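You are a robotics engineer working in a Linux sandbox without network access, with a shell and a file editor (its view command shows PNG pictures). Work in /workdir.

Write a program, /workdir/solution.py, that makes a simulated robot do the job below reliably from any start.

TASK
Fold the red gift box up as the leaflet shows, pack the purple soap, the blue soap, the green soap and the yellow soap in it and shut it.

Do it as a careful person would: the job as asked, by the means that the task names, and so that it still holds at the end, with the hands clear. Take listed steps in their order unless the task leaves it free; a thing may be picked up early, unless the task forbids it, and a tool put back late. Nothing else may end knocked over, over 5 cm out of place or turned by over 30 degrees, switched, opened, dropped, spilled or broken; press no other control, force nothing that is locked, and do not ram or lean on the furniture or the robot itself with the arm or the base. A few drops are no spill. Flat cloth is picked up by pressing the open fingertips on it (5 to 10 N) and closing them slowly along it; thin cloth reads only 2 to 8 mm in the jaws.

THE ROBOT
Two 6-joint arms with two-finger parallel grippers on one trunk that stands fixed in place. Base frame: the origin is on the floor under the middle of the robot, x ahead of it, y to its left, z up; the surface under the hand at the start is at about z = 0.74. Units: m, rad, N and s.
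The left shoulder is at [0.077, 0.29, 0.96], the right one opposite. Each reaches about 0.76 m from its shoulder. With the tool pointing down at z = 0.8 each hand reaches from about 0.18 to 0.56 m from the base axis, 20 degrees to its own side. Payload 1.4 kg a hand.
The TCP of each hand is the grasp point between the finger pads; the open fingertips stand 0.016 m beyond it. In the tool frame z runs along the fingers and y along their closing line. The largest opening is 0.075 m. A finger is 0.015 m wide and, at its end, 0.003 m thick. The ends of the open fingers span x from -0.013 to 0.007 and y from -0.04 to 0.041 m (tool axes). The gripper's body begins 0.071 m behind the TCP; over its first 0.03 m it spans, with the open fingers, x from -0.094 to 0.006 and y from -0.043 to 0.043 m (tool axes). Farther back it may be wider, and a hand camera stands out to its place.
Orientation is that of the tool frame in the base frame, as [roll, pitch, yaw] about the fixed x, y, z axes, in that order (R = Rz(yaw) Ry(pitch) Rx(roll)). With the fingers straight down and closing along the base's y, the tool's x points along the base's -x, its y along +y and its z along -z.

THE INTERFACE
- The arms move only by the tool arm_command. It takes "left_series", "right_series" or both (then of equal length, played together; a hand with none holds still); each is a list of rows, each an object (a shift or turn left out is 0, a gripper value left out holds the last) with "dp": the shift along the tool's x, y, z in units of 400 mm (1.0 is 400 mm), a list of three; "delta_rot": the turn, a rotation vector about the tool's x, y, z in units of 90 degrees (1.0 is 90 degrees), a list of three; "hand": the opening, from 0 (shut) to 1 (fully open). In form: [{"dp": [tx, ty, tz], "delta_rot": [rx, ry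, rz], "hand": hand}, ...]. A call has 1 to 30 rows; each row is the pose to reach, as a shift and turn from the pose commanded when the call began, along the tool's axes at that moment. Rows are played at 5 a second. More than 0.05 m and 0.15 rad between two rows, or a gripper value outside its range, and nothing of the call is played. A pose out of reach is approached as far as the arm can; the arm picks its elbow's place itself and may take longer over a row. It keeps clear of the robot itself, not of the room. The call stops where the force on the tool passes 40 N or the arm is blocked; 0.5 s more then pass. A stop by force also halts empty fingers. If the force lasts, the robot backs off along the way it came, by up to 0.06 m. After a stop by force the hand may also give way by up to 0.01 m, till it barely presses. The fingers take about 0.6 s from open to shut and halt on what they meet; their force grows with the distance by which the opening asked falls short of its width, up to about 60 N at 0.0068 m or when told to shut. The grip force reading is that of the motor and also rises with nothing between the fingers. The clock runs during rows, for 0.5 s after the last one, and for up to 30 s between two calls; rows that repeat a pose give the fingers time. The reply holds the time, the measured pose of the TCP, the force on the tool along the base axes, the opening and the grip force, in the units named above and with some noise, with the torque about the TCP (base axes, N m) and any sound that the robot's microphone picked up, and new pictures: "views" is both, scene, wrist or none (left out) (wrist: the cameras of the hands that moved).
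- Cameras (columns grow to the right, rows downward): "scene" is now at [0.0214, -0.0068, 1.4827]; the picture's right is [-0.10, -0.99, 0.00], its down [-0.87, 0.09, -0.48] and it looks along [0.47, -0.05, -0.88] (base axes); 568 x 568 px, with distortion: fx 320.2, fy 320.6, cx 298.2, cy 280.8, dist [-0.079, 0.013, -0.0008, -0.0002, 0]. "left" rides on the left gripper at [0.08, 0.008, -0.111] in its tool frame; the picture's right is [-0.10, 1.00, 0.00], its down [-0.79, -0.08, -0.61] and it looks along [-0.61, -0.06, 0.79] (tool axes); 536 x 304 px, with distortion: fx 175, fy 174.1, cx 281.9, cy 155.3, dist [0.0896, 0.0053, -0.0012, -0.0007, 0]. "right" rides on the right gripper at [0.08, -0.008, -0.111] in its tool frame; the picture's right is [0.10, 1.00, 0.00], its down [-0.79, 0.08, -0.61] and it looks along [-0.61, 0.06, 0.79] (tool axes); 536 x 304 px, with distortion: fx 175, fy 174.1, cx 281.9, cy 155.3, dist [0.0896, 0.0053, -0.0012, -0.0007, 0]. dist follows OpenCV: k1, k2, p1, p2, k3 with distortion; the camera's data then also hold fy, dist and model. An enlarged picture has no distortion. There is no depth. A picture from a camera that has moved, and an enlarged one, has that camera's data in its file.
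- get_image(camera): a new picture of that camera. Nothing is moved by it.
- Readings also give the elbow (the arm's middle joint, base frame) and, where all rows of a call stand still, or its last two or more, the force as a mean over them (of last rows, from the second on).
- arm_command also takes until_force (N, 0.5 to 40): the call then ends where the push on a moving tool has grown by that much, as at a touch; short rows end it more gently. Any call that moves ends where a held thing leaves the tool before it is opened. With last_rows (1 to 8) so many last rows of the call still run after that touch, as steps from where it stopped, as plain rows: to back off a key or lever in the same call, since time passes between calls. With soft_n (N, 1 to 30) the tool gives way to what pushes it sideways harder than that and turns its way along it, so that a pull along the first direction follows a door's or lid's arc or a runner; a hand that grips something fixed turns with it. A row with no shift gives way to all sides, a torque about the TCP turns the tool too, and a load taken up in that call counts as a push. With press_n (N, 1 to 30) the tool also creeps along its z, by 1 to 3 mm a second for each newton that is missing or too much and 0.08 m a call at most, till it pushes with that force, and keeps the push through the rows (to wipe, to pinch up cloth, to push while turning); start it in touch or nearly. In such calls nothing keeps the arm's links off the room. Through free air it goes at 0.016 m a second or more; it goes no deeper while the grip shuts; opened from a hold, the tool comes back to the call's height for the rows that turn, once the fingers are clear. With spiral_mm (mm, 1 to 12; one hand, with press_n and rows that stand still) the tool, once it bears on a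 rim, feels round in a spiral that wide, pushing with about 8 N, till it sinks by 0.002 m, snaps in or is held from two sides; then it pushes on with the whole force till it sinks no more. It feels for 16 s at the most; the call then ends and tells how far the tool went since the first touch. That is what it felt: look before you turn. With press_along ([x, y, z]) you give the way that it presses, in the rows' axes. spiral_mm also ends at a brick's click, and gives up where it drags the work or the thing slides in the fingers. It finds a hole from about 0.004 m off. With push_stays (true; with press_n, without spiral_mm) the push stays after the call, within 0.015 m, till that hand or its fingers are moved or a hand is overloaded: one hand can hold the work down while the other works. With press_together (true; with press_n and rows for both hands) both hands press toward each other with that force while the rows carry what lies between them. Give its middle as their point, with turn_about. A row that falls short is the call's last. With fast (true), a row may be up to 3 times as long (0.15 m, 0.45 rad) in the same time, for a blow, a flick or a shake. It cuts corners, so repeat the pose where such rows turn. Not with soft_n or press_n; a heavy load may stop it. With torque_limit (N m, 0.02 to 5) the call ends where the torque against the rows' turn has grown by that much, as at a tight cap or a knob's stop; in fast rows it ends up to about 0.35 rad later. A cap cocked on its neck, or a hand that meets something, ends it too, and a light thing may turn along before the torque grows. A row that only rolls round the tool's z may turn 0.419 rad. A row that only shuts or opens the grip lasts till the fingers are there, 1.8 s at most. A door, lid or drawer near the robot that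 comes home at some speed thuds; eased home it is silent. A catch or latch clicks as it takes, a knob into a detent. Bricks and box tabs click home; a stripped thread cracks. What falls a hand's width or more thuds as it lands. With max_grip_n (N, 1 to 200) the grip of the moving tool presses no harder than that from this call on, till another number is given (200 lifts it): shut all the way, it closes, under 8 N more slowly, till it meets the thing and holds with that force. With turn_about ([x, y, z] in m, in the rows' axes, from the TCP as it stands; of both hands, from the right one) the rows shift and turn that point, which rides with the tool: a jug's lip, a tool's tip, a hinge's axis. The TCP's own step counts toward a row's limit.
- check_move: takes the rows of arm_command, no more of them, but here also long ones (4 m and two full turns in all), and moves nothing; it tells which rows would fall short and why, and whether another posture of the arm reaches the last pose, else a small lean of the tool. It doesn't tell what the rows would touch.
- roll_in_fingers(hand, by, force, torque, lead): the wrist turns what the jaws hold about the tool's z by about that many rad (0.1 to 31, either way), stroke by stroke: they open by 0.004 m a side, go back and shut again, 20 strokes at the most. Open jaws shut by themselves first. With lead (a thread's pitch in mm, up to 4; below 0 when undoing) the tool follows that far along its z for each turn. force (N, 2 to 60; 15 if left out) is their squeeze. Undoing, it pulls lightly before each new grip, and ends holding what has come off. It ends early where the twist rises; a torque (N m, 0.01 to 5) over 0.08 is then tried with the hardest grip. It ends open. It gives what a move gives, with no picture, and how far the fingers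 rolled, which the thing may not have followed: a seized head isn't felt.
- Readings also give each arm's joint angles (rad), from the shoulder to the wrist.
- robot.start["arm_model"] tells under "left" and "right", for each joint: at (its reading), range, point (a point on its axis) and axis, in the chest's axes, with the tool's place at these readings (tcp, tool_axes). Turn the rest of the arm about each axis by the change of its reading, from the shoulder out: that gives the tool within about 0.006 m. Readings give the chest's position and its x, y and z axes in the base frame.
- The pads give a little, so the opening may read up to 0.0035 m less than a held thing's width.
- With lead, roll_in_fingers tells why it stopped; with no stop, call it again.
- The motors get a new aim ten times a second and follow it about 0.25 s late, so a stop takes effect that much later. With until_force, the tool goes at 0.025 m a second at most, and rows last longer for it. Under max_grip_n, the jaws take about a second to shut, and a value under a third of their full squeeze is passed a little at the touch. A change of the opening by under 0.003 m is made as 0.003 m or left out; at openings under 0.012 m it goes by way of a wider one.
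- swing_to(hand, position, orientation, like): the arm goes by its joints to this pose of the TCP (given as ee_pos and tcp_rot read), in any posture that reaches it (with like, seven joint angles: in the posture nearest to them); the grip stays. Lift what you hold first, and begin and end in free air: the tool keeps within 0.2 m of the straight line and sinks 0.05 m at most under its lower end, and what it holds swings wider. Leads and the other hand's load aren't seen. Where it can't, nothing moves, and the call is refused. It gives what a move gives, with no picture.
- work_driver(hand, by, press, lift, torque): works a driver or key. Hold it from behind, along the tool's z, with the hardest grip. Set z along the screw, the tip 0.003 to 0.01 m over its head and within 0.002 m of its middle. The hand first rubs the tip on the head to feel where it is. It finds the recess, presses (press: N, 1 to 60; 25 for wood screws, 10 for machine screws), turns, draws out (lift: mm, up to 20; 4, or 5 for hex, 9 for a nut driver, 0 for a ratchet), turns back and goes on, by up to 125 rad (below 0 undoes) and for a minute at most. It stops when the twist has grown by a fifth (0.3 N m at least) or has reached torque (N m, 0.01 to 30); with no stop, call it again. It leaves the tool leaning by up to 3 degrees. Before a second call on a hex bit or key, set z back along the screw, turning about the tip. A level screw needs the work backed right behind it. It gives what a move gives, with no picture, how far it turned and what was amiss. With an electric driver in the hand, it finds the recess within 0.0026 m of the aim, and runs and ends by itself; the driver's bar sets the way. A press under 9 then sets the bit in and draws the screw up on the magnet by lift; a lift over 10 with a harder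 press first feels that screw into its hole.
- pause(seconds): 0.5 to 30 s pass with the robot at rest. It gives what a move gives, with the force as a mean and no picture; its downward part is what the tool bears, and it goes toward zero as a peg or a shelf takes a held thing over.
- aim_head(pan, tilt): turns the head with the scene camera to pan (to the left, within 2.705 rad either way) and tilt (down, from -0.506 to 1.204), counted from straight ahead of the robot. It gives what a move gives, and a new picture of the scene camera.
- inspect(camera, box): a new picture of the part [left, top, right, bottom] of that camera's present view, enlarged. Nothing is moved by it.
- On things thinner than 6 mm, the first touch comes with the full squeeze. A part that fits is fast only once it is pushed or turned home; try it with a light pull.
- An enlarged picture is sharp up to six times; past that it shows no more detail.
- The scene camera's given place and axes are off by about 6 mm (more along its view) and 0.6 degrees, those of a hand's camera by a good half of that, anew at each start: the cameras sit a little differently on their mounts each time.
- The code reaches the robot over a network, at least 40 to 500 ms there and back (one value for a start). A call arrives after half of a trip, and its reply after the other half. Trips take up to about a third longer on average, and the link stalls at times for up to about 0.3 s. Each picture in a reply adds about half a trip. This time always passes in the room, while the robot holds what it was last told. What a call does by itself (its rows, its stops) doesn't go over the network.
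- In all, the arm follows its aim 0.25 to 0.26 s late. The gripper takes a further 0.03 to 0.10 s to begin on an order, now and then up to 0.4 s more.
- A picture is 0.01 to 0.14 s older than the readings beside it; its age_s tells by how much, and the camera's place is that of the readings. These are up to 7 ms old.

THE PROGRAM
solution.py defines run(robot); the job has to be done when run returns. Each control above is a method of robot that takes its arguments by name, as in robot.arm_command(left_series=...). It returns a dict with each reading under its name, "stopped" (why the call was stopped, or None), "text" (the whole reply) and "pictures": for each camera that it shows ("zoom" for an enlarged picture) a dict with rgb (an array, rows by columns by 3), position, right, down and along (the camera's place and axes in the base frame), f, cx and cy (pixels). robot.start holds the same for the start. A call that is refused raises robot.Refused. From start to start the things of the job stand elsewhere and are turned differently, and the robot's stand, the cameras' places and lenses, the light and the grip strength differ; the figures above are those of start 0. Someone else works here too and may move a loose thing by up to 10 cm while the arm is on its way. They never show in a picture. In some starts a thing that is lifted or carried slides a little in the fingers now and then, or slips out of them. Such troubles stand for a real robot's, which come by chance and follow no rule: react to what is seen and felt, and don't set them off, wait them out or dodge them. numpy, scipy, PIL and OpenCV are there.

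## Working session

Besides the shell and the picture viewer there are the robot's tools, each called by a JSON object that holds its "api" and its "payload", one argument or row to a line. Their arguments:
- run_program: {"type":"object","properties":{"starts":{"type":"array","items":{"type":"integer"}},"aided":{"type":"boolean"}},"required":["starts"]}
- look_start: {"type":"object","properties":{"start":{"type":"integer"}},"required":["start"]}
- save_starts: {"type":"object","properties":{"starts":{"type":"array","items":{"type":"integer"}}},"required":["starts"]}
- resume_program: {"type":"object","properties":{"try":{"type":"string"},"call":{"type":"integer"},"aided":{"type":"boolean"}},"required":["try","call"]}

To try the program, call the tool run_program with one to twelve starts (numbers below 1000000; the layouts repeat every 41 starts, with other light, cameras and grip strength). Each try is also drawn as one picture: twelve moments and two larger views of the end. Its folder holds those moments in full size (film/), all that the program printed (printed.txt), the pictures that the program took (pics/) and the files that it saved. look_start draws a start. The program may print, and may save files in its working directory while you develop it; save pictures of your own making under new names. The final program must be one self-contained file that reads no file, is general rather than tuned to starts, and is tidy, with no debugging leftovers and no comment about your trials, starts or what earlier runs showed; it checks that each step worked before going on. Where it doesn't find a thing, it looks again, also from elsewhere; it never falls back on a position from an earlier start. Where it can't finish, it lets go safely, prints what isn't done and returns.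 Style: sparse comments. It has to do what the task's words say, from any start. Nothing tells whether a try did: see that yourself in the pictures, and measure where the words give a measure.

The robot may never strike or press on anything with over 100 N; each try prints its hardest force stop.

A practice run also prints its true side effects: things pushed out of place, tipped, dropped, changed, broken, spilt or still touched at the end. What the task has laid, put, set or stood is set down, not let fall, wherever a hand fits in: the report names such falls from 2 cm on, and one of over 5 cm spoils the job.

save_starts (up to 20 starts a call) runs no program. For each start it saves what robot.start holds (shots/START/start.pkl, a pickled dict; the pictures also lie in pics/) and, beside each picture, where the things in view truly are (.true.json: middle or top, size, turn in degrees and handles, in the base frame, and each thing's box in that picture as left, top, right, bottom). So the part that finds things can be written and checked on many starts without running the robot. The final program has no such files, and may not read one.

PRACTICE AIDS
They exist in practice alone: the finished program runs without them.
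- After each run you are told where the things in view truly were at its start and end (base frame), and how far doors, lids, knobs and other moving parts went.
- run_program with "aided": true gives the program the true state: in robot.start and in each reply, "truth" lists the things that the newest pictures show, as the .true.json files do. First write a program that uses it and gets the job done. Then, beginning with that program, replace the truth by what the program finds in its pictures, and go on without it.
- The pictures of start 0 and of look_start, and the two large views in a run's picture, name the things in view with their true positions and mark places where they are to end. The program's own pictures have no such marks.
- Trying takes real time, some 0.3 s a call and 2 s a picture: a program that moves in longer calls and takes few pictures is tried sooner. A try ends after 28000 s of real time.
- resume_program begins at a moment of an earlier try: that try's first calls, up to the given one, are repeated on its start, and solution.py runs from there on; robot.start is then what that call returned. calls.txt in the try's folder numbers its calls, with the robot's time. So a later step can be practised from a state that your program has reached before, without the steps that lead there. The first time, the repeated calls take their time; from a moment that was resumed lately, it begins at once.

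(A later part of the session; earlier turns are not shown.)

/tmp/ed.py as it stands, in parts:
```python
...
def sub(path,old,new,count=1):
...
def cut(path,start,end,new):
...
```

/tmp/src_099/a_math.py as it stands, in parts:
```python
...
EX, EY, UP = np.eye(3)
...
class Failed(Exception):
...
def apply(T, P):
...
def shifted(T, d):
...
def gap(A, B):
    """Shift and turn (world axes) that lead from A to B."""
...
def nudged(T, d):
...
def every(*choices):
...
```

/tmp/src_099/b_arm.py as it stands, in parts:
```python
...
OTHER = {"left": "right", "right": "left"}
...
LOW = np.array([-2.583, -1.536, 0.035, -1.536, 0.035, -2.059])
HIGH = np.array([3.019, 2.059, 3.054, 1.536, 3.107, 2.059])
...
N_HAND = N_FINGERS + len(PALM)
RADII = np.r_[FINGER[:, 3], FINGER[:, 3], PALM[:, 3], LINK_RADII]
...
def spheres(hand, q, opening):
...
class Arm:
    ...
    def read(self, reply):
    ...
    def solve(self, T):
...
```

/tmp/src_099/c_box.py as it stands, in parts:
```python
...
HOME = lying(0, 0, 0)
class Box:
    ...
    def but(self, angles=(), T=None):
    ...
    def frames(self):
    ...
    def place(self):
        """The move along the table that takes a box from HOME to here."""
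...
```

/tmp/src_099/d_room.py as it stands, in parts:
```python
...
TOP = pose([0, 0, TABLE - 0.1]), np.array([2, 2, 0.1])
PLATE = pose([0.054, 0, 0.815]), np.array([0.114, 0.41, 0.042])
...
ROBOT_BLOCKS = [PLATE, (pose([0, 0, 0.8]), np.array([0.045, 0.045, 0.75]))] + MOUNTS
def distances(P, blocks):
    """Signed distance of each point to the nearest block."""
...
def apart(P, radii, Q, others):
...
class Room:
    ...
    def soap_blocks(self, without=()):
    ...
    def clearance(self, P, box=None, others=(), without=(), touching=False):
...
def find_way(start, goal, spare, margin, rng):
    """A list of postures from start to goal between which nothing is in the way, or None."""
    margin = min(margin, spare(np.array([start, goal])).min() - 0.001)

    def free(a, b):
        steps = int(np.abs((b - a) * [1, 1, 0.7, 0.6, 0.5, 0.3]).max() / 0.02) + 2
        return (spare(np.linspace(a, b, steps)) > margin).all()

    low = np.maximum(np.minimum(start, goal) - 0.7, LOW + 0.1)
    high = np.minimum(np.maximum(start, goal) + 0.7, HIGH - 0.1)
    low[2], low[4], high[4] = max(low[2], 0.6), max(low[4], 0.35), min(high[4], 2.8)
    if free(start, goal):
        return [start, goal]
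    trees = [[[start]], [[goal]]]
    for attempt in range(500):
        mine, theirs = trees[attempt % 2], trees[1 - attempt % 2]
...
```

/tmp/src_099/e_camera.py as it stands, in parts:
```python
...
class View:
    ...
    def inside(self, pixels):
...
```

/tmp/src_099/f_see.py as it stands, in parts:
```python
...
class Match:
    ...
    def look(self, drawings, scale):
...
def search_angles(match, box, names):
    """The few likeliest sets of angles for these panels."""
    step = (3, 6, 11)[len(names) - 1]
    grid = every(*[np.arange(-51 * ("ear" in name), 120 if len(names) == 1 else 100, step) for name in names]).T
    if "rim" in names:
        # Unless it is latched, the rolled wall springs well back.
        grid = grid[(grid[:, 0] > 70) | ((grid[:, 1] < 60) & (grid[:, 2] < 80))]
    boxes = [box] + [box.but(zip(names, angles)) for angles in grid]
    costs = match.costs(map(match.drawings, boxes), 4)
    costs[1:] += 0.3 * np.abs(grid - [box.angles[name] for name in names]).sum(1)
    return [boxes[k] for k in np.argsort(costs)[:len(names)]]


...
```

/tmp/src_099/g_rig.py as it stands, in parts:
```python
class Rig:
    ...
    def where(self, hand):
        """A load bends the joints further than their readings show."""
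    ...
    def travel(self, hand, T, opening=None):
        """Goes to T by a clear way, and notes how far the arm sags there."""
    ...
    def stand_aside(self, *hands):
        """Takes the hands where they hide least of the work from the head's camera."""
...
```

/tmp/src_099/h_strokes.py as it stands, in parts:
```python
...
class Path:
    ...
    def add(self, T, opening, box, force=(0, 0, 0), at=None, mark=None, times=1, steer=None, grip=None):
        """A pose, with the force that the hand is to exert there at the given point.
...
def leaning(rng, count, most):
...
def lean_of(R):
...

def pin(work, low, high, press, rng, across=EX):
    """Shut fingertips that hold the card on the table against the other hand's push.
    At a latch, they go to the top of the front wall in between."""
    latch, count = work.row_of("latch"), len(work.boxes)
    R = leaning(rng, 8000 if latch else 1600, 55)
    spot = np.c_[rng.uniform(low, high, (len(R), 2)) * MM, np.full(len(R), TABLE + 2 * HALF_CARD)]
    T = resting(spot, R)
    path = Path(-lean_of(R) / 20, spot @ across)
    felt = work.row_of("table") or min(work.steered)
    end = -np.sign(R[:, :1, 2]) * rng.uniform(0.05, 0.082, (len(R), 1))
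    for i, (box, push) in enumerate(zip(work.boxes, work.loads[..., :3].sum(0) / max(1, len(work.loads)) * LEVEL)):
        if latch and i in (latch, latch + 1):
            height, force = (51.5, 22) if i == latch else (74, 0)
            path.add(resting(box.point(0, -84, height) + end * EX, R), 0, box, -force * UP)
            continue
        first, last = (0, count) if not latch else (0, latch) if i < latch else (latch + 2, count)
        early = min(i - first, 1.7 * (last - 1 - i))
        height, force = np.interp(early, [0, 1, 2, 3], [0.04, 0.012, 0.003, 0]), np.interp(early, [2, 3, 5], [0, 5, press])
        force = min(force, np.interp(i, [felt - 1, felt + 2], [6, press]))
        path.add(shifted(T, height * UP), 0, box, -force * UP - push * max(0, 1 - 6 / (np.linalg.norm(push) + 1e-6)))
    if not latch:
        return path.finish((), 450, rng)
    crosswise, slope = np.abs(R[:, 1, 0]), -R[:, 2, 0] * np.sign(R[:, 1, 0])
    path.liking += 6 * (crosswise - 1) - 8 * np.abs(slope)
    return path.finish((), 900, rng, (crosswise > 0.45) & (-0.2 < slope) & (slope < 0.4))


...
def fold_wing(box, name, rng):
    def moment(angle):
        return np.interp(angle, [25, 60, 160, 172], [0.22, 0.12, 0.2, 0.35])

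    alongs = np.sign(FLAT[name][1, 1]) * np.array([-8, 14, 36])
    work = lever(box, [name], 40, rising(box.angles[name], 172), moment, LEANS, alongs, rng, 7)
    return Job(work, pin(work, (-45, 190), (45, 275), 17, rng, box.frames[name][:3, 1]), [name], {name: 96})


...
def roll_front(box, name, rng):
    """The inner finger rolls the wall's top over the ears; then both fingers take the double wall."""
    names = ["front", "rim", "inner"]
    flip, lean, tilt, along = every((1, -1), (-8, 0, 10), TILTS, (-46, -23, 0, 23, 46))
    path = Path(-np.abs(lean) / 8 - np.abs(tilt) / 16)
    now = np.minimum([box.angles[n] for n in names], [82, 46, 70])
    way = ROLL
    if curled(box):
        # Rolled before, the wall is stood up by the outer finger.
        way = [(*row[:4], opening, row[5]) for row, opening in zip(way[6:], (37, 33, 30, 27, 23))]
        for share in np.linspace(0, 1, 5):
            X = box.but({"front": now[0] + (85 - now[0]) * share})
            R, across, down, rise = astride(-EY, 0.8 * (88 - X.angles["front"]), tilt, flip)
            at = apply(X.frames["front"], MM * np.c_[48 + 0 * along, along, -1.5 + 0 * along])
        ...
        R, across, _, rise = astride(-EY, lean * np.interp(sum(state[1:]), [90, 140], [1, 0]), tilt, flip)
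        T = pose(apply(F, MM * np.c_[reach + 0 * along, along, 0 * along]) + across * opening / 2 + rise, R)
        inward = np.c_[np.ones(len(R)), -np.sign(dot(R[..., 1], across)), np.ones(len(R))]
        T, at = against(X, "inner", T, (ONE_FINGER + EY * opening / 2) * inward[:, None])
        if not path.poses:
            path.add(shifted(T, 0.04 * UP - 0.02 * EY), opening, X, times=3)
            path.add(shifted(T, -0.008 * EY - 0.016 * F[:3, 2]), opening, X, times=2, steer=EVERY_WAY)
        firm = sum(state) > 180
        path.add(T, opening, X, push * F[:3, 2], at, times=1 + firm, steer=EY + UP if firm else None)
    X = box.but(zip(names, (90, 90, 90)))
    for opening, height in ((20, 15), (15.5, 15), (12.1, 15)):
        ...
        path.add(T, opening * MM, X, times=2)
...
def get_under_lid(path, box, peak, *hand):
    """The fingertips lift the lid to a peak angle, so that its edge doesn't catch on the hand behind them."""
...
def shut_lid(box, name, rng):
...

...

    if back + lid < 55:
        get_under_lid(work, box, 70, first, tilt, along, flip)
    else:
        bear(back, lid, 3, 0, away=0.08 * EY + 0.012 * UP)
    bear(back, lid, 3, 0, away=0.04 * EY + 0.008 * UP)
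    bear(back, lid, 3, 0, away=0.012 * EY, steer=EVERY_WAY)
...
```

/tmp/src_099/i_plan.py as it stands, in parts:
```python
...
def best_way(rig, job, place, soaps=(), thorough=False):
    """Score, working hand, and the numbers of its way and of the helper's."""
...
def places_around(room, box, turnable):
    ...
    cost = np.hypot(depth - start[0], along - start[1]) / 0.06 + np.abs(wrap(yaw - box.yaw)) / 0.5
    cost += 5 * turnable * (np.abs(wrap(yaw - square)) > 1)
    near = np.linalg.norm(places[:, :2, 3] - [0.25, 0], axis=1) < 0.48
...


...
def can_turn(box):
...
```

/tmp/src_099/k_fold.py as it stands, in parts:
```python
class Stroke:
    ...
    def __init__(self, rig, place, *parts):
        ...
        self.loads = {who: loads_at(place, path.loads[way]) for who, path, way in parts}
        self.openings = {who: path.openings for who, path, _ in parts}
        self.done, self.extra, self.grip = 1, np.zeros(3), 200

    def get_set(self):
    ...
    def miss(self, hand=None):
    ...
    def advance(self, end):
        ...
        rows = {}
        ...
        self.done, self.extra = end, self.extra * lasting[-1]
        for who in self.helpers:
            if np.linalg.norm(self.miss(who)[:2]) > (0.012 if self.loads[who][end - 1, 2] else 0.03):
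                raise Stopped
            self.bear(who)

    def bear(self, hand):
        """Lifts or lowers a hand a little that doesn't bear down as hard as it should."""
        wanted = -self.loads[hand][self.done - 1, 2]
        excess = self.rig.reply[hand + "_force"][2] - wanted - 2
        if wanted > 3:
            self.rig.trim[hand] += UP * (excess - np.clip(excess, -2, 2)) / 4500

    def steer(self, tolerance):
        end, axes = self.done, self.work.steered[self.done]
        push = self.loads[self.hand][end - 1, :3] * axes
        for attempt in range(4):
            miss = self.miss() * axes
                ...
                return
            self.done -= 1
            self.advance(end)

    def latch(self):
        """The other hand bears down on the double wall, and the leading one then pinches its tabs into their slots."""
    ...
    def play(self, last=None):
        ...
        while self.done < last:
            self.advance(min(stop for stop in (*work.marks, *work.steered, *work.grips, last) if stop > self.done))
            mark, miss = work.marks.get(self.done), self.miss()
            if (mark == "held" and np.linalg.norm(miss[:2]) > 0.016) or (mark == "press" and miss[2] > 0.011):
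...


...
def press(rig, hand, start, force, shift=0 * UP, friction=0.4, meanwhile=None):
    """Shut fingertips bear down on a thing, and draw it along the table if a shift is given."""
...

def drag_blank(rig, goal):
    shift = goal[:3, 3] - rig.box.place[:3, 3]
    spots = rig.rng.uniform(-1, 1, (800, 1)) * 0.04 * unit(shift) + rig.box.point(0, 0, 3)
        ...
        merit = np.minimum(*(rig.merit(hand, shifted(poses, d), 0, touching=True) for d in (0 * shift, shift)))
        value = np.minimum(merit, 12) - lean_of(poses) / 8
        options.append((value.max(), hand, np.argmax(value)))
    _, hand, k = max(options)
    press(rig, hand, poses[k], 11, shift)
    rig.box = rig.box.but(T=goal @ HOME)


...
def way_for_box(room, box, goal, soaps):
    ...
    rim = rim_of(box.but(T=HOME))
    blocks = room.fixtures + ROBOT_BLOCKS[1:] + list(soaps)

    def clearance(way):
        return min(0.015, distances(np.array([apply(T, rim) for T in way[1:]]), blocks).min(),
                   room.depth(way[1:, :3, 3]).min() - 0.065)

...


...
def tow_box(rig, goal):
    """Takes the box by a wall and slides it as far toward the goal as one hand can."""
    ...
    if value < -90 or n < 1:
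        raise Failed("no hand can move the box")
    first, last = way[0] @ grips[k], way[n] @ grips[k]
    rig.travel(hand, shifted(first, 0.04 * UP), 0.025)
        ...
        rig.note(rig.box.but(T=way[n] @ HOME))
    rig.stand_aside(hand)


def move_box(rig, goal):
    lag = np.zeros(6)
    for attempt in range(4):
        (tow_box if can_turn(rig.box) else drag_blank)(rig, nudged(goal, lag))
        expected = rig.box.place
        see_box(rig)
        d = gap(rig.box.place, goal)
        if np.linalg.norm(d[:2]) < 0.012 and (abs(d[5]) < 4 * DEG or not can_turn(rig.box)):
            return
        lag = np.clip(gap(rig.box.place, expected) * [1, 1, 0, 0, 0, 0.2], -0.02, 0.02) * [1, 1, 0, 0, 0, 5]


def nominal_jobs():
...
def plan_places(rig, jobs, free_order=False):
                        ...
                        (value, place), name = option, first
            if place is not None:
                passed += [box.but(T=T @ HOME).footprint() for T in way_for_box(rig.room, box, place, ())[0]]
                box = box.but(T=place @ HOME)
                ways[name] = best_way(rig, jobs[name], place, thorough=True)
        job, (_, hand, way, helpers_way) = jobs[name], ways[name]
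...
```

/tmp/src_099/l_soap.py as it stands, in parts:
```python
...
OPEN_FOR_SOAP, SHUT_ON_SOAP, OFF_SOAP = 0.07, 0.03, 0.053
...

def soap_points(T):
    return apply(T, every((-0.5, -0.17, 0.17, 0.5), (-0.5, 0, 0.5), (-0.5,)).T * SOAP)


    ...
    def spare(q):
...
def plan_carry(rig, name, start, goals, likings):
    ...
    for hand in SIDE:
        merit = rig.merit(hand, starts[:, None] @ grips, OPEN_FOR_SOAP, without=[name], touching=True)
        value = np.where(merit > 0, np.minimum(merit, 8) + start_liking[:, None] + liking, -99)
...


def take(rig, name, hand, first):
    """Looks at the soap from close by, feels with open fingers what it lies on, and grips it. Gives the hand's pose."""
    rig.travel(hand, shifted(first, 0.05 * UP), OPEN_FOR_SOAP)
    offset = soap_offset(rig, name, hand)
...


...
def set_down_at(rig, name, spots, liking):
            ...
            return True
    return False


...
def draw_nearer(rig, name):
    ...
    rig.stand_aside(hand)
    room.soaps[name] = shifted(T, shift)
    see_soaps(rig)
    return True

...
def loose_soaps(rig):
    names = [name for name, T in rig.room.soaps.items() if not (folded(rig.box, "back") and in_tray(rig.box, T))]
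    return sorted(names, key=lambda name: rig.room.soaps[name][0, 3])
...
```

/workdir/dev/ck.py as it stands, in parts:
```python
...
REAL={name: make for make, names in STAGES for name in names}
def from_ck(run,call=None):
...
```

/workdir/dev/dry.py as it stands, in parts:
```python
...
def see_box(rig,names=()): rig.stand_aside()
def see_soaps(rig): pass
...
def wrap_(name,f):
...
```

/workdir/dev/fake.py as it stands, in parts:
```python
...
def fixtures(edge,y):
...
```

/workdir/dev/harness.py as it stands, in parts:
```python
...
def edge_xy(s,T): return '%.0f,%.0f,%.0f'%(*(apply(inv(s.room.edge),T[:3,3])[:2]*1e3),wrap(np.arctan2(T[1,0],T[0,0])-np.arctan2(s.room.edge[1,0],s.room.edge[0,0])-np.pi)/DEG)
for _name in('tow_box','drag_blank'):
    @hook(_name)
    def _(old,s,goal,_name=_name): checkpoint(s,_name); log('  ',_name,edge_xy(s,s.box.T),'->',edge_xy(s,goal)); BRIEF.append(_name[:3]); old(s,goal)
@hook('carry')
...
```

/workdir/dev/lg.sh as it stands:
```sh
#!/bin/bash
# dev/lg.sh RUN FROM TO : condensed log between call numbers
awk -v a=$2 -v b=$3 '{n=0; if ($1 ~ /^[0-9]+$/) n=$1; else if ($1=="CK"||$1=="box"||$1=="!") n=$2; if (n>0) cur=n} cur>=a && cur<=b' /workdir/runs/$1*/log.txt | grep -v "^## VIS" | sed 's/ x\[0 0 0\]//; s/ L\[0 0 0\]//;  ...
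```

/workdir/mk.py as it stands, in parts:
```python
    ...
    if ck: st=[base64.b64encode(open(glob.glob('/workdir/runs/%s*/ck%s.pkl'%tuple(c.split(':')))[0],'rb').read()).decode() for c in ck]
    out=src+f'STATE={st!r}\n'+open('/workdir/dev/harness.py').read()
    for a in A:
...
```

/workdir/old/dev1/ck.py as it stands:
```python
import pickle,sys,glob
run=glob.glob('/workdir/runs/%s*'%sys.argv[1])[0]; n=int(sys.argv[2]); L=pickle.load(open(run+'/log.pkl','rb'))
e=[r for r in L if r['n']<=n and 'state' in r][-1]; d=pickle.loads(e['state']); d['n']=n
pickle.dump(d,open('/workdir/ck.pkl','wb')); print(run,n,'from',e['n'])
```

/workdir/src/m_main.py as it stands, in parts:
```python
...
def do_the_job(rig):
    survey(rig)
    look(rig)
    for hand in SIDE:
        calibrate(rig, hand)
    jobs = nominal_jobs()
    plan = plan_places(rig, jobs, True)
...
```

```bash
cd /workdir; awk '/job back (left|right)/{p=1} p' runs/099_start136/log.txt | grep -E "^ *(box|carry|CK)" | sed 's/  */ /g; s/front [0-9/]* rim [0-9/]* inner [0-9/]*//; s/ flap.*//; s/err.*\] / /' | cut -c1-100 | head -30; cd runs/099_start136/pics; ls | grep zoom.png | awk -F_ '$1>560 && $1<720' | tr '\n' ' '
```

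```text
 box 524 121,420,16 moved [ -3. -14.] 6.3   back 20 lid 45/41
 box 528 121,420,16 moved [ 0. -0.] -0.0   back 20 lid 44/41
CK 528 carry t=1915 clock=1181
 carry blue left 49,588,-53 -> 170,393,-164 leans 28 28 tip 0
 box 540 123,421,15 moved [-3. 0.] -0.5   back 19 lid 45/41
CK 540 carry t=1945 clock=1209
 carry blue left 192,399,15 -> 172,393,15 leans 18 14 tip 0
 box 548 126,420,15 moved [-2. 1.] -0.2   back 18 lid 40/37
CK 548 carry t=1961 clock=1225
 carry blue left 194,383,18 -> 174,393,15 leans 30 28 tip 0
 box 562 115,450,10 moved [ 5. -32.] -4.7   back 13 lid 29/37
 box 563 115,450,10 moved [0. 0.] 0.1   back 12 lid 31/37
CK 563 carry t=2000 clock=1251
 carry purple left 267,571,27 -> 149,483,10 leans 42 33 tip 9
 box 575 115,451,10 moved [-1. -0.] -0.0   back 9 lid 34/37
CK 575 carry t=2027 clock=1279
 carry blue left 178,396,19 -> 162,419,10 leans 14 14 tip 0
 box 588 109,482,1 moved [ 6. -31.] -9.0   back 8/9 lid 37/36
CK 588 carry t=2063 clock=1307
 carry green left 303,451,17 -> 68,507,1 leans 36 26 tip 9
 box 600 109,482,1 moved [-1. 0.] -0.1   back 7/9 lid 39/36
 box 601 109,482,1 moved [-0. -0.] 0.0   back 7/9 lid 39/36
CK 601 carry t=2090 clock=1334
 carry blue left 161,417,4 -> 150,444,1 leans 14 14 tip 0
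 box 617 109,509,-5 moved [ 3. -27.] -5.9   back 6 lid 38
CK 617 carry t=2133 clock=1370
 carry purple left 153,551,-10 -> 151,531,-5 leans 36 26 tip 9
 box 628 122,483,-4 moved [-15. 25.] 0.6   back 8 lid 37
 box 646 122,483,-4 moved [0. 0.] -0.0   back 8/10 lid 37/35
CK 646 carry t=2195 clock=1425
566_zoom.png 567_zoom.png 569_zoom.png 570_zoom.png 579_zoom.png 581_zoom.png 582_zoom.png 589_zoom.png 590_zoom.png 599_zoom.png 601_zoom.png 602_zoom.png 604_zoom.png 605_zoom.png 614_zoom.png 616_zoom.png 617_zoom.png 626_zoom.png 628_zoom.png 629_zoom.png 630_zoom.png 639_zoom.png 641_zoom.png 642_zoom.png 643_zoom.png 652_zoom.png 654_zoom.png 659_zoom.png 666_zoom.png 668_zoom.png 669_zoom.png 670_zoom.png 685_zoom.png 687_zoom.png 688_zoom.png 697_zoom.png 699_zoom.png 700_zoom.png 701_zoom.png 703_zoom.png 706_zoom.png 709_zoom.png 715_zoom.png 716_zoom.png 718_zoom.png 
```

```bash
cd /workdir/runs/099_start136/pics; python /workdir/dev/mont.py 4 380 569_zoom.png 581_zoom.png 589_zoom.png 601_zoom.png 628_zoom.png 652_zoom.png 668_zoom.png 699_zoom.png; sed -n '/^CK 528/,/^CK 563/p' ../log.txt | grep -v "^  box" | cut -c1-150; awk '$1>=529 && $1<=562' ../calls.txt | cut -c1-100 | head -36
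```

```text
CK 528 carry t=1915 clock=1181
  carry blue left 49,588,-53 -> 170,393,-164 leans 28 28 tip 0
     offset [0. 0.] 0
  soap blue 190,399,15 moved 21 err [1. 0. 0.] 1 []
## PKL(21)
     off [21.  1.  0.] -0
CK 540 carry t=1945 clock=1209
  carry blue left 192,399,15 -> 172,393,15 leans 18 14 tip 0
     offset [0. 0.] 0
  soap blue 191,384,19 moved 15 err [-0. -0.  0.] -3 []
## PKL(21)
     off [-16.  14.   0.] 4
## VIS[flap75/65]
CK 548 carry t=1961 clock=1225
  carry blue left 194,383,18 -> 174,393,15 leans 30 28 tip 0
     offset [0. 0.] 0
  soap blue 173,400,-133 moved 7 err [-1.  7. -1.] 25 [1]
## PKL(7)
     off [-1. -7.  0.] 32
CK 563 carry t=2000 clock=1251
529 1189.5 s arm_command
530 1189.9 s get_image
531 1192.4 s arm_command
532 1194.6 s arm_command
533 1201.3 s arm_command
534 1203.0 s arm_command
535 1205.5 s arm_command
536 1208.6 s arm_command
537 1208.9 s inspect
538 1210.0 s get_image
539 1210.8 s inspect
540 1211.4 s inspect
541 1215.1 s arm_command
542 1215.5 s get_image
543 1218.0 s arm_command
544 1220.1 s arm_command
545 1222.1 s arm_command
546 1225.2 s arm_command
547 1225.6 s inspect
548 1226.6 s inspect
549 1230.4 s arm_command
550 1230.8 s get_image
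551 1233.3 s arm_command
552 1239.9 s arm_command
553 1242.6 s arm_command
554 1244.9 s arm_command
555 1248.3 s arm_command
556 1251.4 s arm_command
557 1251.7 s inspect
558 1252.8 s get_image
559 1253.6 s inspect
560 1254.2 s inspect
561 1255.0 s get_image
562 1255.7 s inspect
```

View /workdir/pics/m.png

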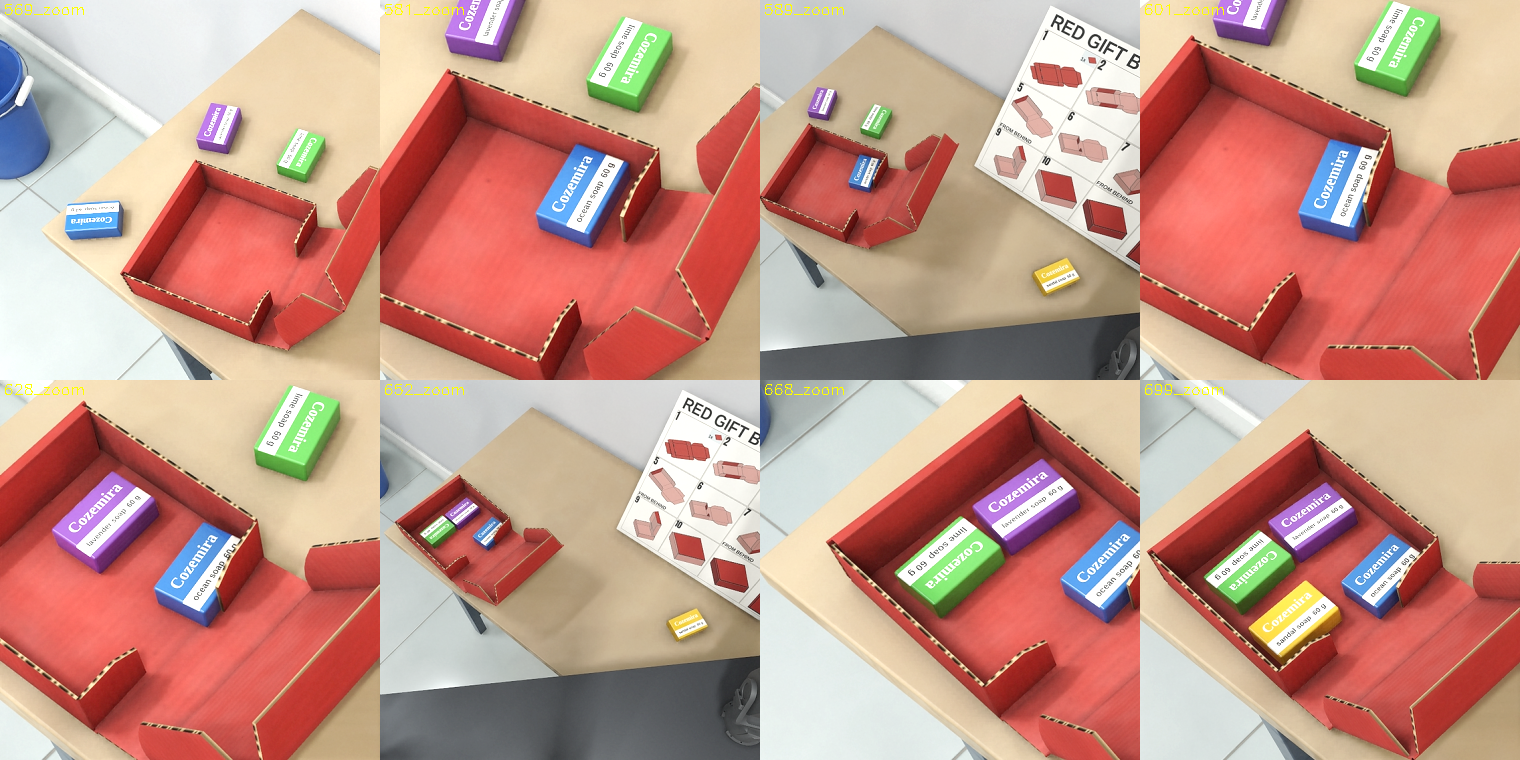

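```bash
cd /workdir; bash dev/lg.sh 099_start129 670 692 140 | head -16; cat dev/ed.py; cat dev/dry.py | head -70
```

```text
CK 670 before back
job back right z [ 0.17 -0.82 -0.55] x [-1. -0.1 -0.1] p [-40. 163.] | pin [ 18. -20.] [-0.08 0.01 -1. ] from 6,20
674 9 6,98 w0 g41 e[2 0 4] L[0 -2 -1] F[1 5 2] | e[2 1 0] F[3 0 11]
675 12 6,68 w0 g41 e[2 0 2] F[1 2 2] | e[2 1 0] F[3 0 11]
! 676 stopped in row 2 (right hand): the force on the tool passed its limit at 40 N 
box 682 154,274,-14 moved [-10. -7.] 7.4 err [ 3. -1.] 0.3 [0.03] front 89/89 rim 84/88 inner 92/91 back 10 lid 26 flap 57 side+ 91/91 fe+ 9
CK 683 before back
job back right z [ 0. -0.83 -0.56] x [1. 0. 0.] p [ 0. 158.] | pin [-10. -5.] [ 0.07 -0.03 -1. ] from 10,26
687 9 10,94 w0 g0 e[1 1 0] L[0 -2 -1] F[1 6 3] | e[0 -1 0] F[1 1 9] t-4
688 12 10,64 w0 g0 e[0 0 1] F[1 3 3] | e[0 -1 -1] F[1 0 9] t-4
689 14 table 10,64 w0 g0 e[0 2 2] L[0 0 -4] F[1 8 10] | e[0 -1 -1] F[1 0 9] t-4
! 690 the right forearm leant on something, up to 6 N
691 25 deepest 58,42 true 57,20 d [ 3. -4.] w0 g0 e[-1 1 -2] L[0 -4 1] F[0 6 -5] | e[0 -4 0] F[0 0 23] t-4
692 34 25,49 w0 g0 e[0 -1 -3] F[0 -2 -3] | e[1 0 -1] F[-1 0 -2] t-4
import re,sys
def sub(path,old,new,count=1):
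    s=open(path).read()
    assert s.count(old)>=1,(path,old[:80])
    assert count==0 or s.count(old)==count,(path,s.count(old),old[:80])
    open(path,'w').write(s.replace(old,new))
def cut(path,start,end,new):
    s=open(path).read(); i=s.index(start); j=s.index(end,i+1) if end else len(s)
    open(path,'w').write(s[:i]+new+s[j:])
# kinematic dry run of the whole program: python dev/dry.py STARTS...
exec(open('/workdir/dev/fake.py').read())
import time,traceback
short=lambda n:n.replace('front ear','fe').replace('back ear','be')
class Bot:
    class Refused(Exception): pass
    def __init__(s,n): s.start=start(n); s.r={k:v for k,v in s.start.items() if k!='pictures'}; s.rows=0; s.calls=0
    def arm_command(s,**k):
        r=dict(s.r,stopped=None,text="click" if k.get("max_grip_n")==200 else "",heard=""); s.calls+=1
        for h in SIDE:
            S=k.get(h+'_series')
            if not S: continue
            assert 1<=len(S)<=30
            T0=pose(r[h+'_ee_pos'],Rotation.from_euler('xyz',r[h+'_tcp_rot']).as_matrix()); last=T0
            for row in S:
                T=T0@pose(np.array(row['dp'])*0.4,turn(np.array(row['delta_rot'])*np.pi/2)); d=gap(last,T); last=T
                assert np.linalg.norm(d[:3])<=0.05 and np.linalg.norm(d[3:])<=0.15,d
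                if leeway(joints(h,T@TIP))<-4: OUT.append('REACH!')
            r[h+'_ee_pos']=T[:3,3]; r[h+'_tcp_rot']=Rotation.from_matrix(T[:3,:3]).as_euler('xyz'); w=S[-1]['hand']*JAWS; r[h+'_opening']=0.044 if abs(w-SHUT_ON_SOAP)<1e-6 and CARRY else w
        s.rows+=len(k.get('left_series') or k['right_series']); s.r=r; return r
CARRY=False; OUT=[]
def survey(rig):
    f=fake(N); rig.room=f.room; rig.box=f.box; rig.scene=view_of(rig,"scene",rig.robot.start["pictures"]["scene"]); rig.stand_aside()
def calibrate(rig,hand): pass
HUES=range(4)
def see_box(rig,names=()): rig.stand_aside()
def see_soaps(rig): pass
def box_still_there(rig): return True
def soap_offset(rig,name,hand): return np.eye(4)
def edge_xy(rig,p): return '%.0f,%.0f'%tuple((apply(inv(rig.room.edge),p)[:2]-[0,apply(inv(rig.room.edge),LAY[N%41]['T'][:3,3])[1]])*1e3)
def wrap_(name,f):
    old=globals()[name]
    def g(*a,**k):
        global CARRY
        OUT.append(f(*a,**k)); CARRY=name=='carry'; return old(*a,**k)
    globals()[name]=g
import os; V=os.environ.get('V')
wrap_('perform',lambda rig,job,h,a,b:(short(list(job.after)[0])+h[0].upper()) if V else 'shut' if 'flap' in job.after and 'lid' in job.after else job.moving[0][0])
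wrap_('tow_box',lambda rig,g:'tow[%s]'%edge_xy(rig,g[:3,3]) if V else 'T'); wrap_('drag_blank',lambda rig,g:'drag[%s]'%edge_xy(rig,g[:3,3]))
wrap_('carry',lambda rig,n,h,f,w,l,g:'%s%d%s%s'%('PK' if in_tray(rig.box,g) else 'p',n,h[0].upper(),'' if in_tray(rig.box,g) or not V else '(%s)'%edge_xy(rig,g[:3,3])))
wrap_('plan_places',lambda rig,j,f=0:'' if f else 'REPLAN')
wrap_('press',lambda rig,h,T,f,s=0,mu=0:'hook%s%.0f/%.0f'%(h[0].upper(),np.linalg.norm(s)*1e3,lean_of(T)) if mu else '')
Stroke.miss=lambda k,h=None:np.zeros(3); Stroke.bear=lambda k,h:0; Rig.where=lambda s,h:s.aim(h)
JOBS=nominal_jobs(); nominal_jobs=lambda:JOBS
_mk={}
for _n in list(MAKERS): MAKERS[_n]=lambda box,name,rng:JOBS[name]
if __name__=='__main__':
  for N in map(int,sys.argv[1:]):
    OUT.clear(); t=time.time(); b=Bot(N); rig=Rig(b)
    try: do_the_job(rig); OUT.append('OK')
    except Failed as e: OUT.append('FAILED '+str(e))
    print(N,' '.join(filter(None,OUT)),'| %d %.0fs'%(b.calls,time.time()-t),flush=True)
    pickle.dump((rig.room,rig.box.T,rig.box.angles),open(f'/tmp/dry{N}.pkl','wb'))
```

```bash
cd /workdir; cat > /tmp/e1.py <<'EOF'
import sys; sys.path.insert(0,'/workdir/dev')
from ed import *
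H,K,L,I,F,D,M='src/h_strokes.py src/k_fold.py src/l_soap.py src/i_plan.py src/f_see.py src/d_room.py src/m_main.py'.split()
# pin: checked at full force
sub(H,"""path.add(shifted(T, height * UP), 0, box, -force * UP - push * max(0, 1 - 6 / (np.linalg.norm(push) + 1e-6)))""",
"""path.add(shifted(T, height * UP), 0, box, -force * UP - push * max(0, 1 - 6 / (np.linalg.norm(push) + 1e-6)),
                 mark="press" if i == felt + 2 else None)""")
sub(H,"""R = leaning(rng, 8000 if latch else 1600, 55)""","""R = leaning(rng, 8000 if latch else 1600, 55 if latch else steepest)""")
sub(H,"""def pin(work, low, high, press, rng, across=EX):""","""def pin(work, low, high, press, rng, across=EX, steepest=55):""")
sub(H,"""pin(work, (-45, 190), (45, 275), 17, rng, box.frames[name][:3, 1])""","""pin(work, (-45, 190), (45, 275), 17, rng, box.frames[name][:3, 1], 46)""")
sub(K,"""        self.openings = {who: path.openings for who, path, _ in parts}
""","""        self.openings = {who: path.openings for who, path, _ in parts}
        self.stops = {row for _, path, _ in parts for row in (*path.marks, *path.steered, *path.grips)}
""")
cut(K,"""        for who in self.helpers:
            if np.linalg.norm(self.miss(who)""","""    def steer(""","""        for who in self.helpers:
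            if np.linalg.norm(self.miss(who)[:2]) > (0.012 if self.loads[who][end - 1, 2] else 0.03):
                raise Stopped

    def repeat(self):
        self.done -= 1
        self.advance(self.done + 1)

    def bear(self, hand):
        \"\"\"Lifts or lowers a hand a little that doesn't bear down as hard as it should. Gives the excess force.\"\"\"
        wanted = -self.loads[hand][self.done - 1, 2]
        excess = (self.rig.reply[hand + "_force"][2] - wanted - 2) * (wanted > 3)
        self.rig.trim[hand] += UP * (excess - np.clip(excess, -2, 2)) / 4500
        return excess

""")
sub(K,"""            self.done -= 1
            self.advance(end)

    def latch""","""            self.repeat()

    def latch""")
sub(K,"""            self.advance(min(stop for stop in (*work.marks, *work.steered, *work.grips, last) if stop > self.done))
""","""            self.advance(min(stop for stop in (*self.stops, last) if stop > self.done))
            for who in self.helpers * 3:
                if self.bear(who) > -7:
                    break
                self.repeat()
""")
# roll
sub(H,"""    path = Path(-np.abs(lean) / 8 - np.abs(tilt) / 16)
    now""","""    path = Path(-np.abs(lean) / 8 - np.interp(np.abs(tilt), [0, 20, 30, 40], [0, 1.2, 5, 9]))
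    now""")
sub(H,"""        path.add(T, opening, X, push * F[:3, 2], at, times=1 + firm, steer=EY + UP if firm else None)
""","""        pull = np.interp(sum(state), [110, 140, 190, 215], [0, 1, 1, 0])
        path.add(T, opening, X, push * F[:3, 2] + pull * F[:3, 0], at, "held" if 180 < sum(state) < 200 else None,
                 1 + firm, EY + UP if firm else None)
""")
# shut
sub(H,"""        get_under_lid(work, box, 70, first, tilt, along, flip)
""","""        get_under_lid(work, box, 70, first, tilt, along, flip)
        for out, up in ((0.02, 0.07), (0.03, 0.04), (0.035, 0.022)):
            bear(back, lid, 3, 0, away=out * EY + up * UP)
""")
# vision
sub(F,"""    grid = every(*[np.arange(-51 * ("ear" in name), 120 if len(names) == 1 else 100, step) for name in names]).T
""","""    grid = every(*[np.arange(-51 * ("ear" in name), 112 if "ear" in name or "wing" in name else 100, step)
                   for name in names]).T
""")
# places
sub(I,"cost += 5 * turnable *","cost += 15 * turnable *")
# ways
sub(D,"""    margin = min(margin, spare(np.array([start, goal])).min() - 0.001)

    def free(a, b):
        steps = int(np.abs((b - a) * [1, 1, 0.7, 0.6, 0.5, 0.3]).max() / 0.02) + 2
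        return (spare(np.linspace(a, b, steps)) > margin).all()
""","""    ends, weights = np.array([start, goal]), np.array([1, 1, 0.7, 0.6, 0.5, 0.3])
    tight = spare(ends) - 0.001

    def free(a, b):
        q = np.linspace(a, b, int(np.abs((b - a) * weights).max() / 0.02) + 2)
        needed = (tight + 3 * margin * np.abs((q[:, None] - ends) * weights).max(-1)).min(1)
        return (spare(q) > np.minimum(margin, needed)).all()
""")
# moving the box
sub(K,"""    _, hand, k = max(options)
    press(rig, hand, poses[k], 11, shift)
    rig.box = rig.box.but(T=goal @ HOME)
""","""    value, hand, k = max(options)
    if value < -90 or rig.inside():
        return False
    press(rig, hand, poses[k], 11, shift)
    rig.box = rig.box.but(T=shifted(rig.box.T, shift))
    return True
""")
sub(K,"""        value = np.minimum(merit, 12) - lean_of(poses) / 8
""","""        value = np.where(merit > 0, np.minimum(merit, 12) - lean_of(poses) / 8, -99)
""")
sub(K,"def drag_blank(rig, goal):\n","def drag_box(rig, goal):\n    \"\"\"Draws the empty box toward the goal by its base, without turning it.\"\"\"\n")
sub(K,"""        raise Failed("no hand can move the box")
""","""        return False
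""")
sub(K,"""    rig.stand_aside(hand)


def move_box(rig, goal):
    lag = np.zeros(6)
    for attempt in range(4):
        (tow_box if can_turn(rig.box) else drag_blank)(rig, nudged(goal, lag))
""","""    rig.stand_aside(hand)
    return True


def move_box(rig, goal):
    \"\"\"Tells whether a hand could move it at all.\"\"\"
    lag = np.zeros(6)
    for attempt in range(4):
        aim = nudged(goal, lag)
        if not ((can_turn(rig.box) and tow_box(rig, aim)) or drag_box(rig, aim)):
            return attempt > 0
""")
sub(K,"""not can_turn(rig.box)):
            return
        lag = np.clip(gap(rig.box.place, expected) * [1, 1, 0, 0, 0, 0.2], -0.02, 0.02) * [1, 1, 0, 0, 0, 5]
""","""not can_turn(rig.box)):
            break
        lag = np.clip(gap(rig.box.place, expected) * [1, 1, 0, 0, 0, 0.2], -0.02, 0.02) * [1, 1, 0, 0, 0, 5]
    return True
""")
sub(M,"""            if place is not None:
                move_box(rig, place)
                continue
""","""            if place is not None and move_box(rig, place):
                continue
""")
sub(K,"""distances(np.array([apply(T, rim) for T in way[1:]]), blocks).min(),
""","""distances(P, blocks).min(), distances(P, ROBOT_BLOCKS[1:]).min() - 0.015,
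""")
sub(K,"""    def clearance(way):
""","""    def clearance(way):
        P = np.array([apply(T, rim) for T in way[1:]])
""")
sub(K,"blocks = room.fixtures + ROBOT_BLOCKS[1:] + list(soaps)","blocks = room.fixtures + list(soaps)")
# soaps
sub(L,"""    rig.stand_aside(hand)
    see_soaps(rig)


def packed""","""    look(rig)


def packed""")
sub(L,"""    rig.stand_aside(hand)
    room.soaps[name] = shifted(T, shift)
    see_soaps(rig)
""","""    room.soaps[name] = shifted(T, shift)
    look(rig)
""")
sub(L,"""            see_box(rig)
            names = [name""","""            names = [name""")
sub(L,"""def soap_points(T):""","""def opening_for(rig, name):
    return OFF_SOAP + 0.005 if name in rig.inside() else OPEN_FOR_SOAP


def soap_points(T):""")
sub(L,"starts[:, None] @ grips, OPEN_FOR_SOAP, without=[name]","starts[:, None] @ grips, opening_for(rig, name), without=[name]")
sub(L,"rig.travel(hand, shifted(first, 0.05 * UP), OPEN_FOR_SOAP)","rig.travel(hand, shifted(first, 0.05 * UP), opening_for(rig, name))")
sub('dev/harness.py',"for _name in('tow_box','drag_blank'):","for _name in('tow_box','drag_box'):")
sub('dev/harness.py',"BRIEF.append(_name[:3]); old(s,goal)","BRIEF.append(_name[:3]); return old(s,goal)")
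sub('dev/dry.py',"wrap_('drag_blank'","wrap_('drag_box'")
EOF
python /tmp/e1.py; cat dev/ck.py | head -30; cat dev/x_run.py; cat mk.py; grep -n "Stroke.bear" dev/*.py | cut -c1-80
```

```text
# rig in the state of a checkpoint, on the dry robot
_n=__name__; __name__='x'; exec(open('/workdir/dev/dry.py').read()); __name__=_n
REAL={name: make for make, names in STAGES for name in names}
def from_ck(run,call=None):
    fs=glob.glob(f'/workdir/runs/{run}/ck*.pkl'); f=max(fs,key=lambda f:int(f.split('ck')[-1][:-4])) if call is None else f'/workdir/runs/{run}/ck{call}.pkl'
    global N; N=int(run.split('start')[1])%41
    d=pickle.load(open(f,'rb')); b=Bot(N); s=Rig(b)
    for h in SIDE: s.arm[h].__dict__.update(d['arm'][h])
    s.room.__dict__.update(d.pop('room')); s.box=Box(*d.pop('box')); d.pop('arm'); s.scene=View.__new__(View); s.scene.__dict__.update(d.pop('scene')); s.__dict__.update(d)
    for h in SIDE:
        T=s.asked[h]@inv(TIP); b.r[h+'_ee_pos']=T[:3,3]; b.r[h+'_tcp_rot']=Rotation.from_matrix(T[:3,:3]).as_euler('xyz')
    s.reply=b.r; return s
def exy(s,T): return '%.0f,%.0f,%.0f'%(*(apply(inv(s.room.edge),T[:3,3])[:2]*1e3),wrap(np.arctan2(T[1,0],T[0,0])-np.arctan2(s.room.edge[1,0],s.room.edge[0,0])-np.pi)/DEG)
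WATCH=1; LOOK_AWAY=True
@hook('perform')
def _(old,s,job,h,a,b):
    roll='side+' in job.after and 'rim' in job.after; lid=job.after.get('back',0)>60
    G.update(ALSO=['front ear+','front ear-'] if roll else ['front','wing+','wing-','back ear+','back ear-'] if lid else []); old(s,job,h,a,b)
# mk.py [aided] [EXTRA.py] [RUN:CALL]   -> solution.py with the dev harness
import sys,glob,base64,pickle,py_compile,numpy as np
A=sys.argv[1:]; src=''.join(open(f).read().rstrip()+'\n\n\n' for f in sorted(glob.glob('/workdir/src/[a-w]_*.py')))
if A==['final']: out=src.rstrip()+'\n'
else:
    ck=[a for a in A if ':' in a]; st=None
    if ck: st=[base64.b64encode(open(glob.glob('/workdir/runs/%s*/ck%s.pkl'%tuple(c.split(':')))[0],'rb').read()).decode() for c in ck]
    out=src+f'STATE={st!r}\n'+open('/workdir/dev/harness.py').read()
    for a in A:
        if a.endswith('.py'): out+=open(a).read()
open('/workdir/solution.py','w').write(out); py_compile.compile('/workdir/solution.py',doraise=True); print(len(out.split('\n')),'lines')
dev/dry.py:43:Stroke.miss=lambda k,h=None:np.zeros(3); Stroke.bear=lambda k,h:0;
```

```bash
cd /workdir; export OMP_NUM_THREADS=1 OPENBLAS_NUM_THREADS=1; (nice python dev/dry.py 0 6 12 17 19 > /tmp/d1.txt 2>&1 &) ; cat > /tmp/t1.py <<'EOF'
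exec(open('/workdir/dev/ck.py').read())
s=from_ck('099_start129',683)
job=REAL['back'](s.box.but(T=HOME),'back',np.random.default_rng(1))
sc,h,a,b=best_way(s,job,s.box.place,s.room.soap_blocks(),True); print(sc,h,job.work.poses[a,11][:3,2])
q=s.arm[h].solve(s.box.place@job.work.poses[a]); P=spheres(h,q,0)
for nm,B in dict(top=[TOP],plate=[PLATE],rob=ROBOT_BLOCKS[1:],leaf=s.room.leaflet,fix=s.room.fixtures[:1]).items():
    d=(distances(P,B)-RADII)[14:25,N_HAND:-4]; print(nm,(d.min(0)*1e3).round())
print(P[16,N_HAND:].round(3),RADII[N_HAND:])
EOF
python /tmp/t1.py; grep -h "leant\|lean" runs/09[0-9]*/log.txt | grep "!" | cut -c1-140; grep -rl "leant" runs/*/log.txt | tail
```

```text
14.261787750834122 right [ 0.    -0.829 -0.559]
top [126. 101.  76.  93. 106. 158. 201. 242. 284. 321.]
plate [193. 175. 161. 134. 107. 116. 132. 153. 182. 212.]
rob [311. 297. 284. 257. 227. 214. 192. 177. 170. 153.]
leaf [229. 229. 235. 257. 277. 323. 362. 400. 438. 471.]
fix [229. 229. 235. 257. 277. 323. 362. 400. 438. 471.]
[[ 0.398  0.014  0.907]
 [ 0.381 -0.002  0.877]
 [ 0.362 -0.019  0.846]
 [ 0.341 -0.039  0.869]
 [ 0.32  -0.058  0.892]
 [ 0.302 -0.075  0.936]
 [ 0.285 -0.091  0.981]
 [ 0.267 -0.108  1.025]
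 [ 0.25  -0.124  1.069]
 [ 0.232 -0.14   1.114]
 [ 0.193 -0.177  1.075]
 [ 0.153 -0.213  1.037]
 [ 0.114 -0.25   0.998]
 [ 0.075 -0.286  0.96 ]] [0.04  0.036 0.03  0.036 0.046 0.038 0.038 0.04  0.042 0.048 0.044 0.044 0.044 0.06 ]
  ! 534 the right forearm leant on something, up to 24 N | stopped in row 30 (right hand): the arm was blocked; the commanded pose is now th
  ! 535 the right forearm leant on something, up to 5 N
  ! 538 the right forearm leant on something, up to 4 N
  ! 540 the right forearm leant on something, up to 4 N
  ! 541 the right forearm leant on something, up to 5 N
  ! 542 the right forearm leant on something, up to 6 N
  ! 690 the right forearm leant on something, up to 6 N
runs/073_start26/log.txt
runs/082_start26/log.txt
runs/093_start94/log.txt
runs/099_start129/log.txt
```

```bash
cd /workdir; for r in 073_start26 082_start26 093_start94; do grep -E "job |leant|carry" runs/$r/log.txt | grep -B1 leant | cut -c1-150 | head -3; done; cat > /tmp/t1.py <<'EOF'
exec(open('/workdir/dev/ck.py').read())
s=from_ck('099_start129',683)
job=REAL['back'](s.box.but(T=HOME),'back',np.random.default_rng(1))
sc,h,a,b=best_way(s,job,s.box.place,s.room.soap_blocks(),True)
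q=s.arm[h].solve(s.box.place@job.work.poses[a]); P=spheres(h,q,0); o=OTHER[h]
q2=s.arm[o].solve(s.box.place@job.helper.poses[b]); Q=spheres(o,q2,0)
print((apart(P,RADII,Q,RADII)*1e3).round()[12:28]); print(q[14:26].round(2)); print((apart(P[..., :N_HAND, :], RADII[:N_HAND], P[..., -7:, :], RADII[-7:])*1e3).round()[14:26])
print(LOW,HIGH)
EOF
python /tmp/t1.py; ls runs/099_start129/film | head -20
```

```text
  job side+ left z [-0.03  0.64 -0.77] x [-0.  -0.8 -0.6] p [107. -35.] | pin [-30. -23.] [ 0.27  0.2  -0.94] from 0
  ! 94 the right forearm leant on something, up to 23 N | stopped in row 11 (right hand): the arm was blocked; the commanded pose is now the measured 
  job front left z [-0.17  0.   -0.98] x [ 1.   0.  -0.2] p [ 46. -74.] | pin [64. 62.] [ 0.06 -0.17 -0.98] from 53,53,67
  ! 343 the left forearm leant on something, up to 7 N
  job front right z [ 0.34  0.   -0.94] x [-0.9  0.  -0.3] p [-46. -89.] | pin [26. 11.] [-0.3  -0.06 -0.95] from 51,49,63
  ! 534 the right forearm leant on something, up to 24 N | stopped in row 30 (right hand): the arm was blocked; the commanded pose is now the measured
  ! 535 the right forearm leant on something, up to 5 N
[161. 159. 159. 157. 148. 141. 138. 135. 134. 131. 126. 121. 114. 107. 107. 114.]
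[[ 0.73  0.93  1.98 -0.66  1.09  1.22]
 [ 0.74  0.93  1.98 -0.66  1.1   1.22]
 [ 0.75  0.95  1.94 -0.64  1.11  1.23]
 [ 0.76  0.96  1.9  -0.62  1.12  1.23]
 [ 0.76  0.97  1.89 -0.61  1.12  1.24]
 [ 0.77  0.97  1.88 -0.61  1.12  1.24]
 [ 0.77  0.96  1.87 -0.6   1.12  1.24]
 [ 0.77  0.95  1.87 -0.58  1.12  1.24]
 [ 0.77  0.94  1.86 -0.57  1.13  1.24]
 [ 0.78  0.93  1.85 -0.54  1.13  1.25]
 [ 0.78  0.92  1.83 -0.52  1.13  1.25]
 [ 0.79  0.92  1.81 -0.49  1.14  1.26]]
[187. 187. 187. 188. 188. 188. 189. 189. 189. 190. 191. 191.]
[-2.583 -1.536  0.035 -1.536  0.035 -2.059] [3.019 2.059 3.054 1.536 3.107 2.059]
00_0s.png
01_132s.png
02_278s.png
03_494s.png
04_661s.png
05_909s.png
06_1079s.png
07_1223s.png
08_1271s.png
09_1320s.png
10_1473s.png
11_1512s.png
```

```bash
cd /workdir; export OMP_NUM_THREADS=1 OPENBLAS_NUM_THREADS=1; timeout 560 python dev/dry.py 21 26 29 39 32; cat /tmp/d1.txt
```

```text
21 p2L p3L p0L drag[145,90] s s f T f T f T f b b T w w f l b PK0L PK1L PK2L PK3L shut OK | 317 74s
26 drag[120,0] s T s f T f T f T f b b T w w f l b PK0L PK1L PK2L PK3L shut OK | 298 121s
29 p3L p1L p0L drag[170,135] s T s f T f T f f b b w T w f l b PK0L PK1L PK2L PK3L shut OK | 316 73s
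39 p1L s T s f T f T f T f b b T w w f l b PK0L PK1L PK2L PK3L shut OK | 300 103s
32 p0L p2L p3R p1L drag[95,45] s T s f f T f f T b b T w w T f l T b PK0L PK1R PK2L PK3L shut OK | 329 103s
0 p2L p1L p3L drag[120,45] s s f T f T f f b b T w w f l b PK0L PK1L PK2L PK3L shut OK | 311 47s
6 p0L p3L p2L s T s f T f T f f b b T w w f l b PK0L PK1L PK2L PK3L shut OK | 307 65s
12 p2L p0L drag[120,0] s T s f T f T f f b b T w w f l b PK0L PK1L PK2L PK3L shut OK | 306 97s
17 p0L p2L drag[120,90] s T s f T f f T f b b REPLAN p3L T w w f l b PK0L PK1L PK2L PK3L T shut OK | 320 159s
19 p0R p2L p3L s s T f T f T f f b b T w w f l b PK0L PK1L PK2L PK3L shut OK | 308 62s
```

```bash
cd /workdir; python mk.py dev/x_run.py; rm -rf /tmp/src_100; cp -r src /tmp/src_100
```

```text
2794 lines
```

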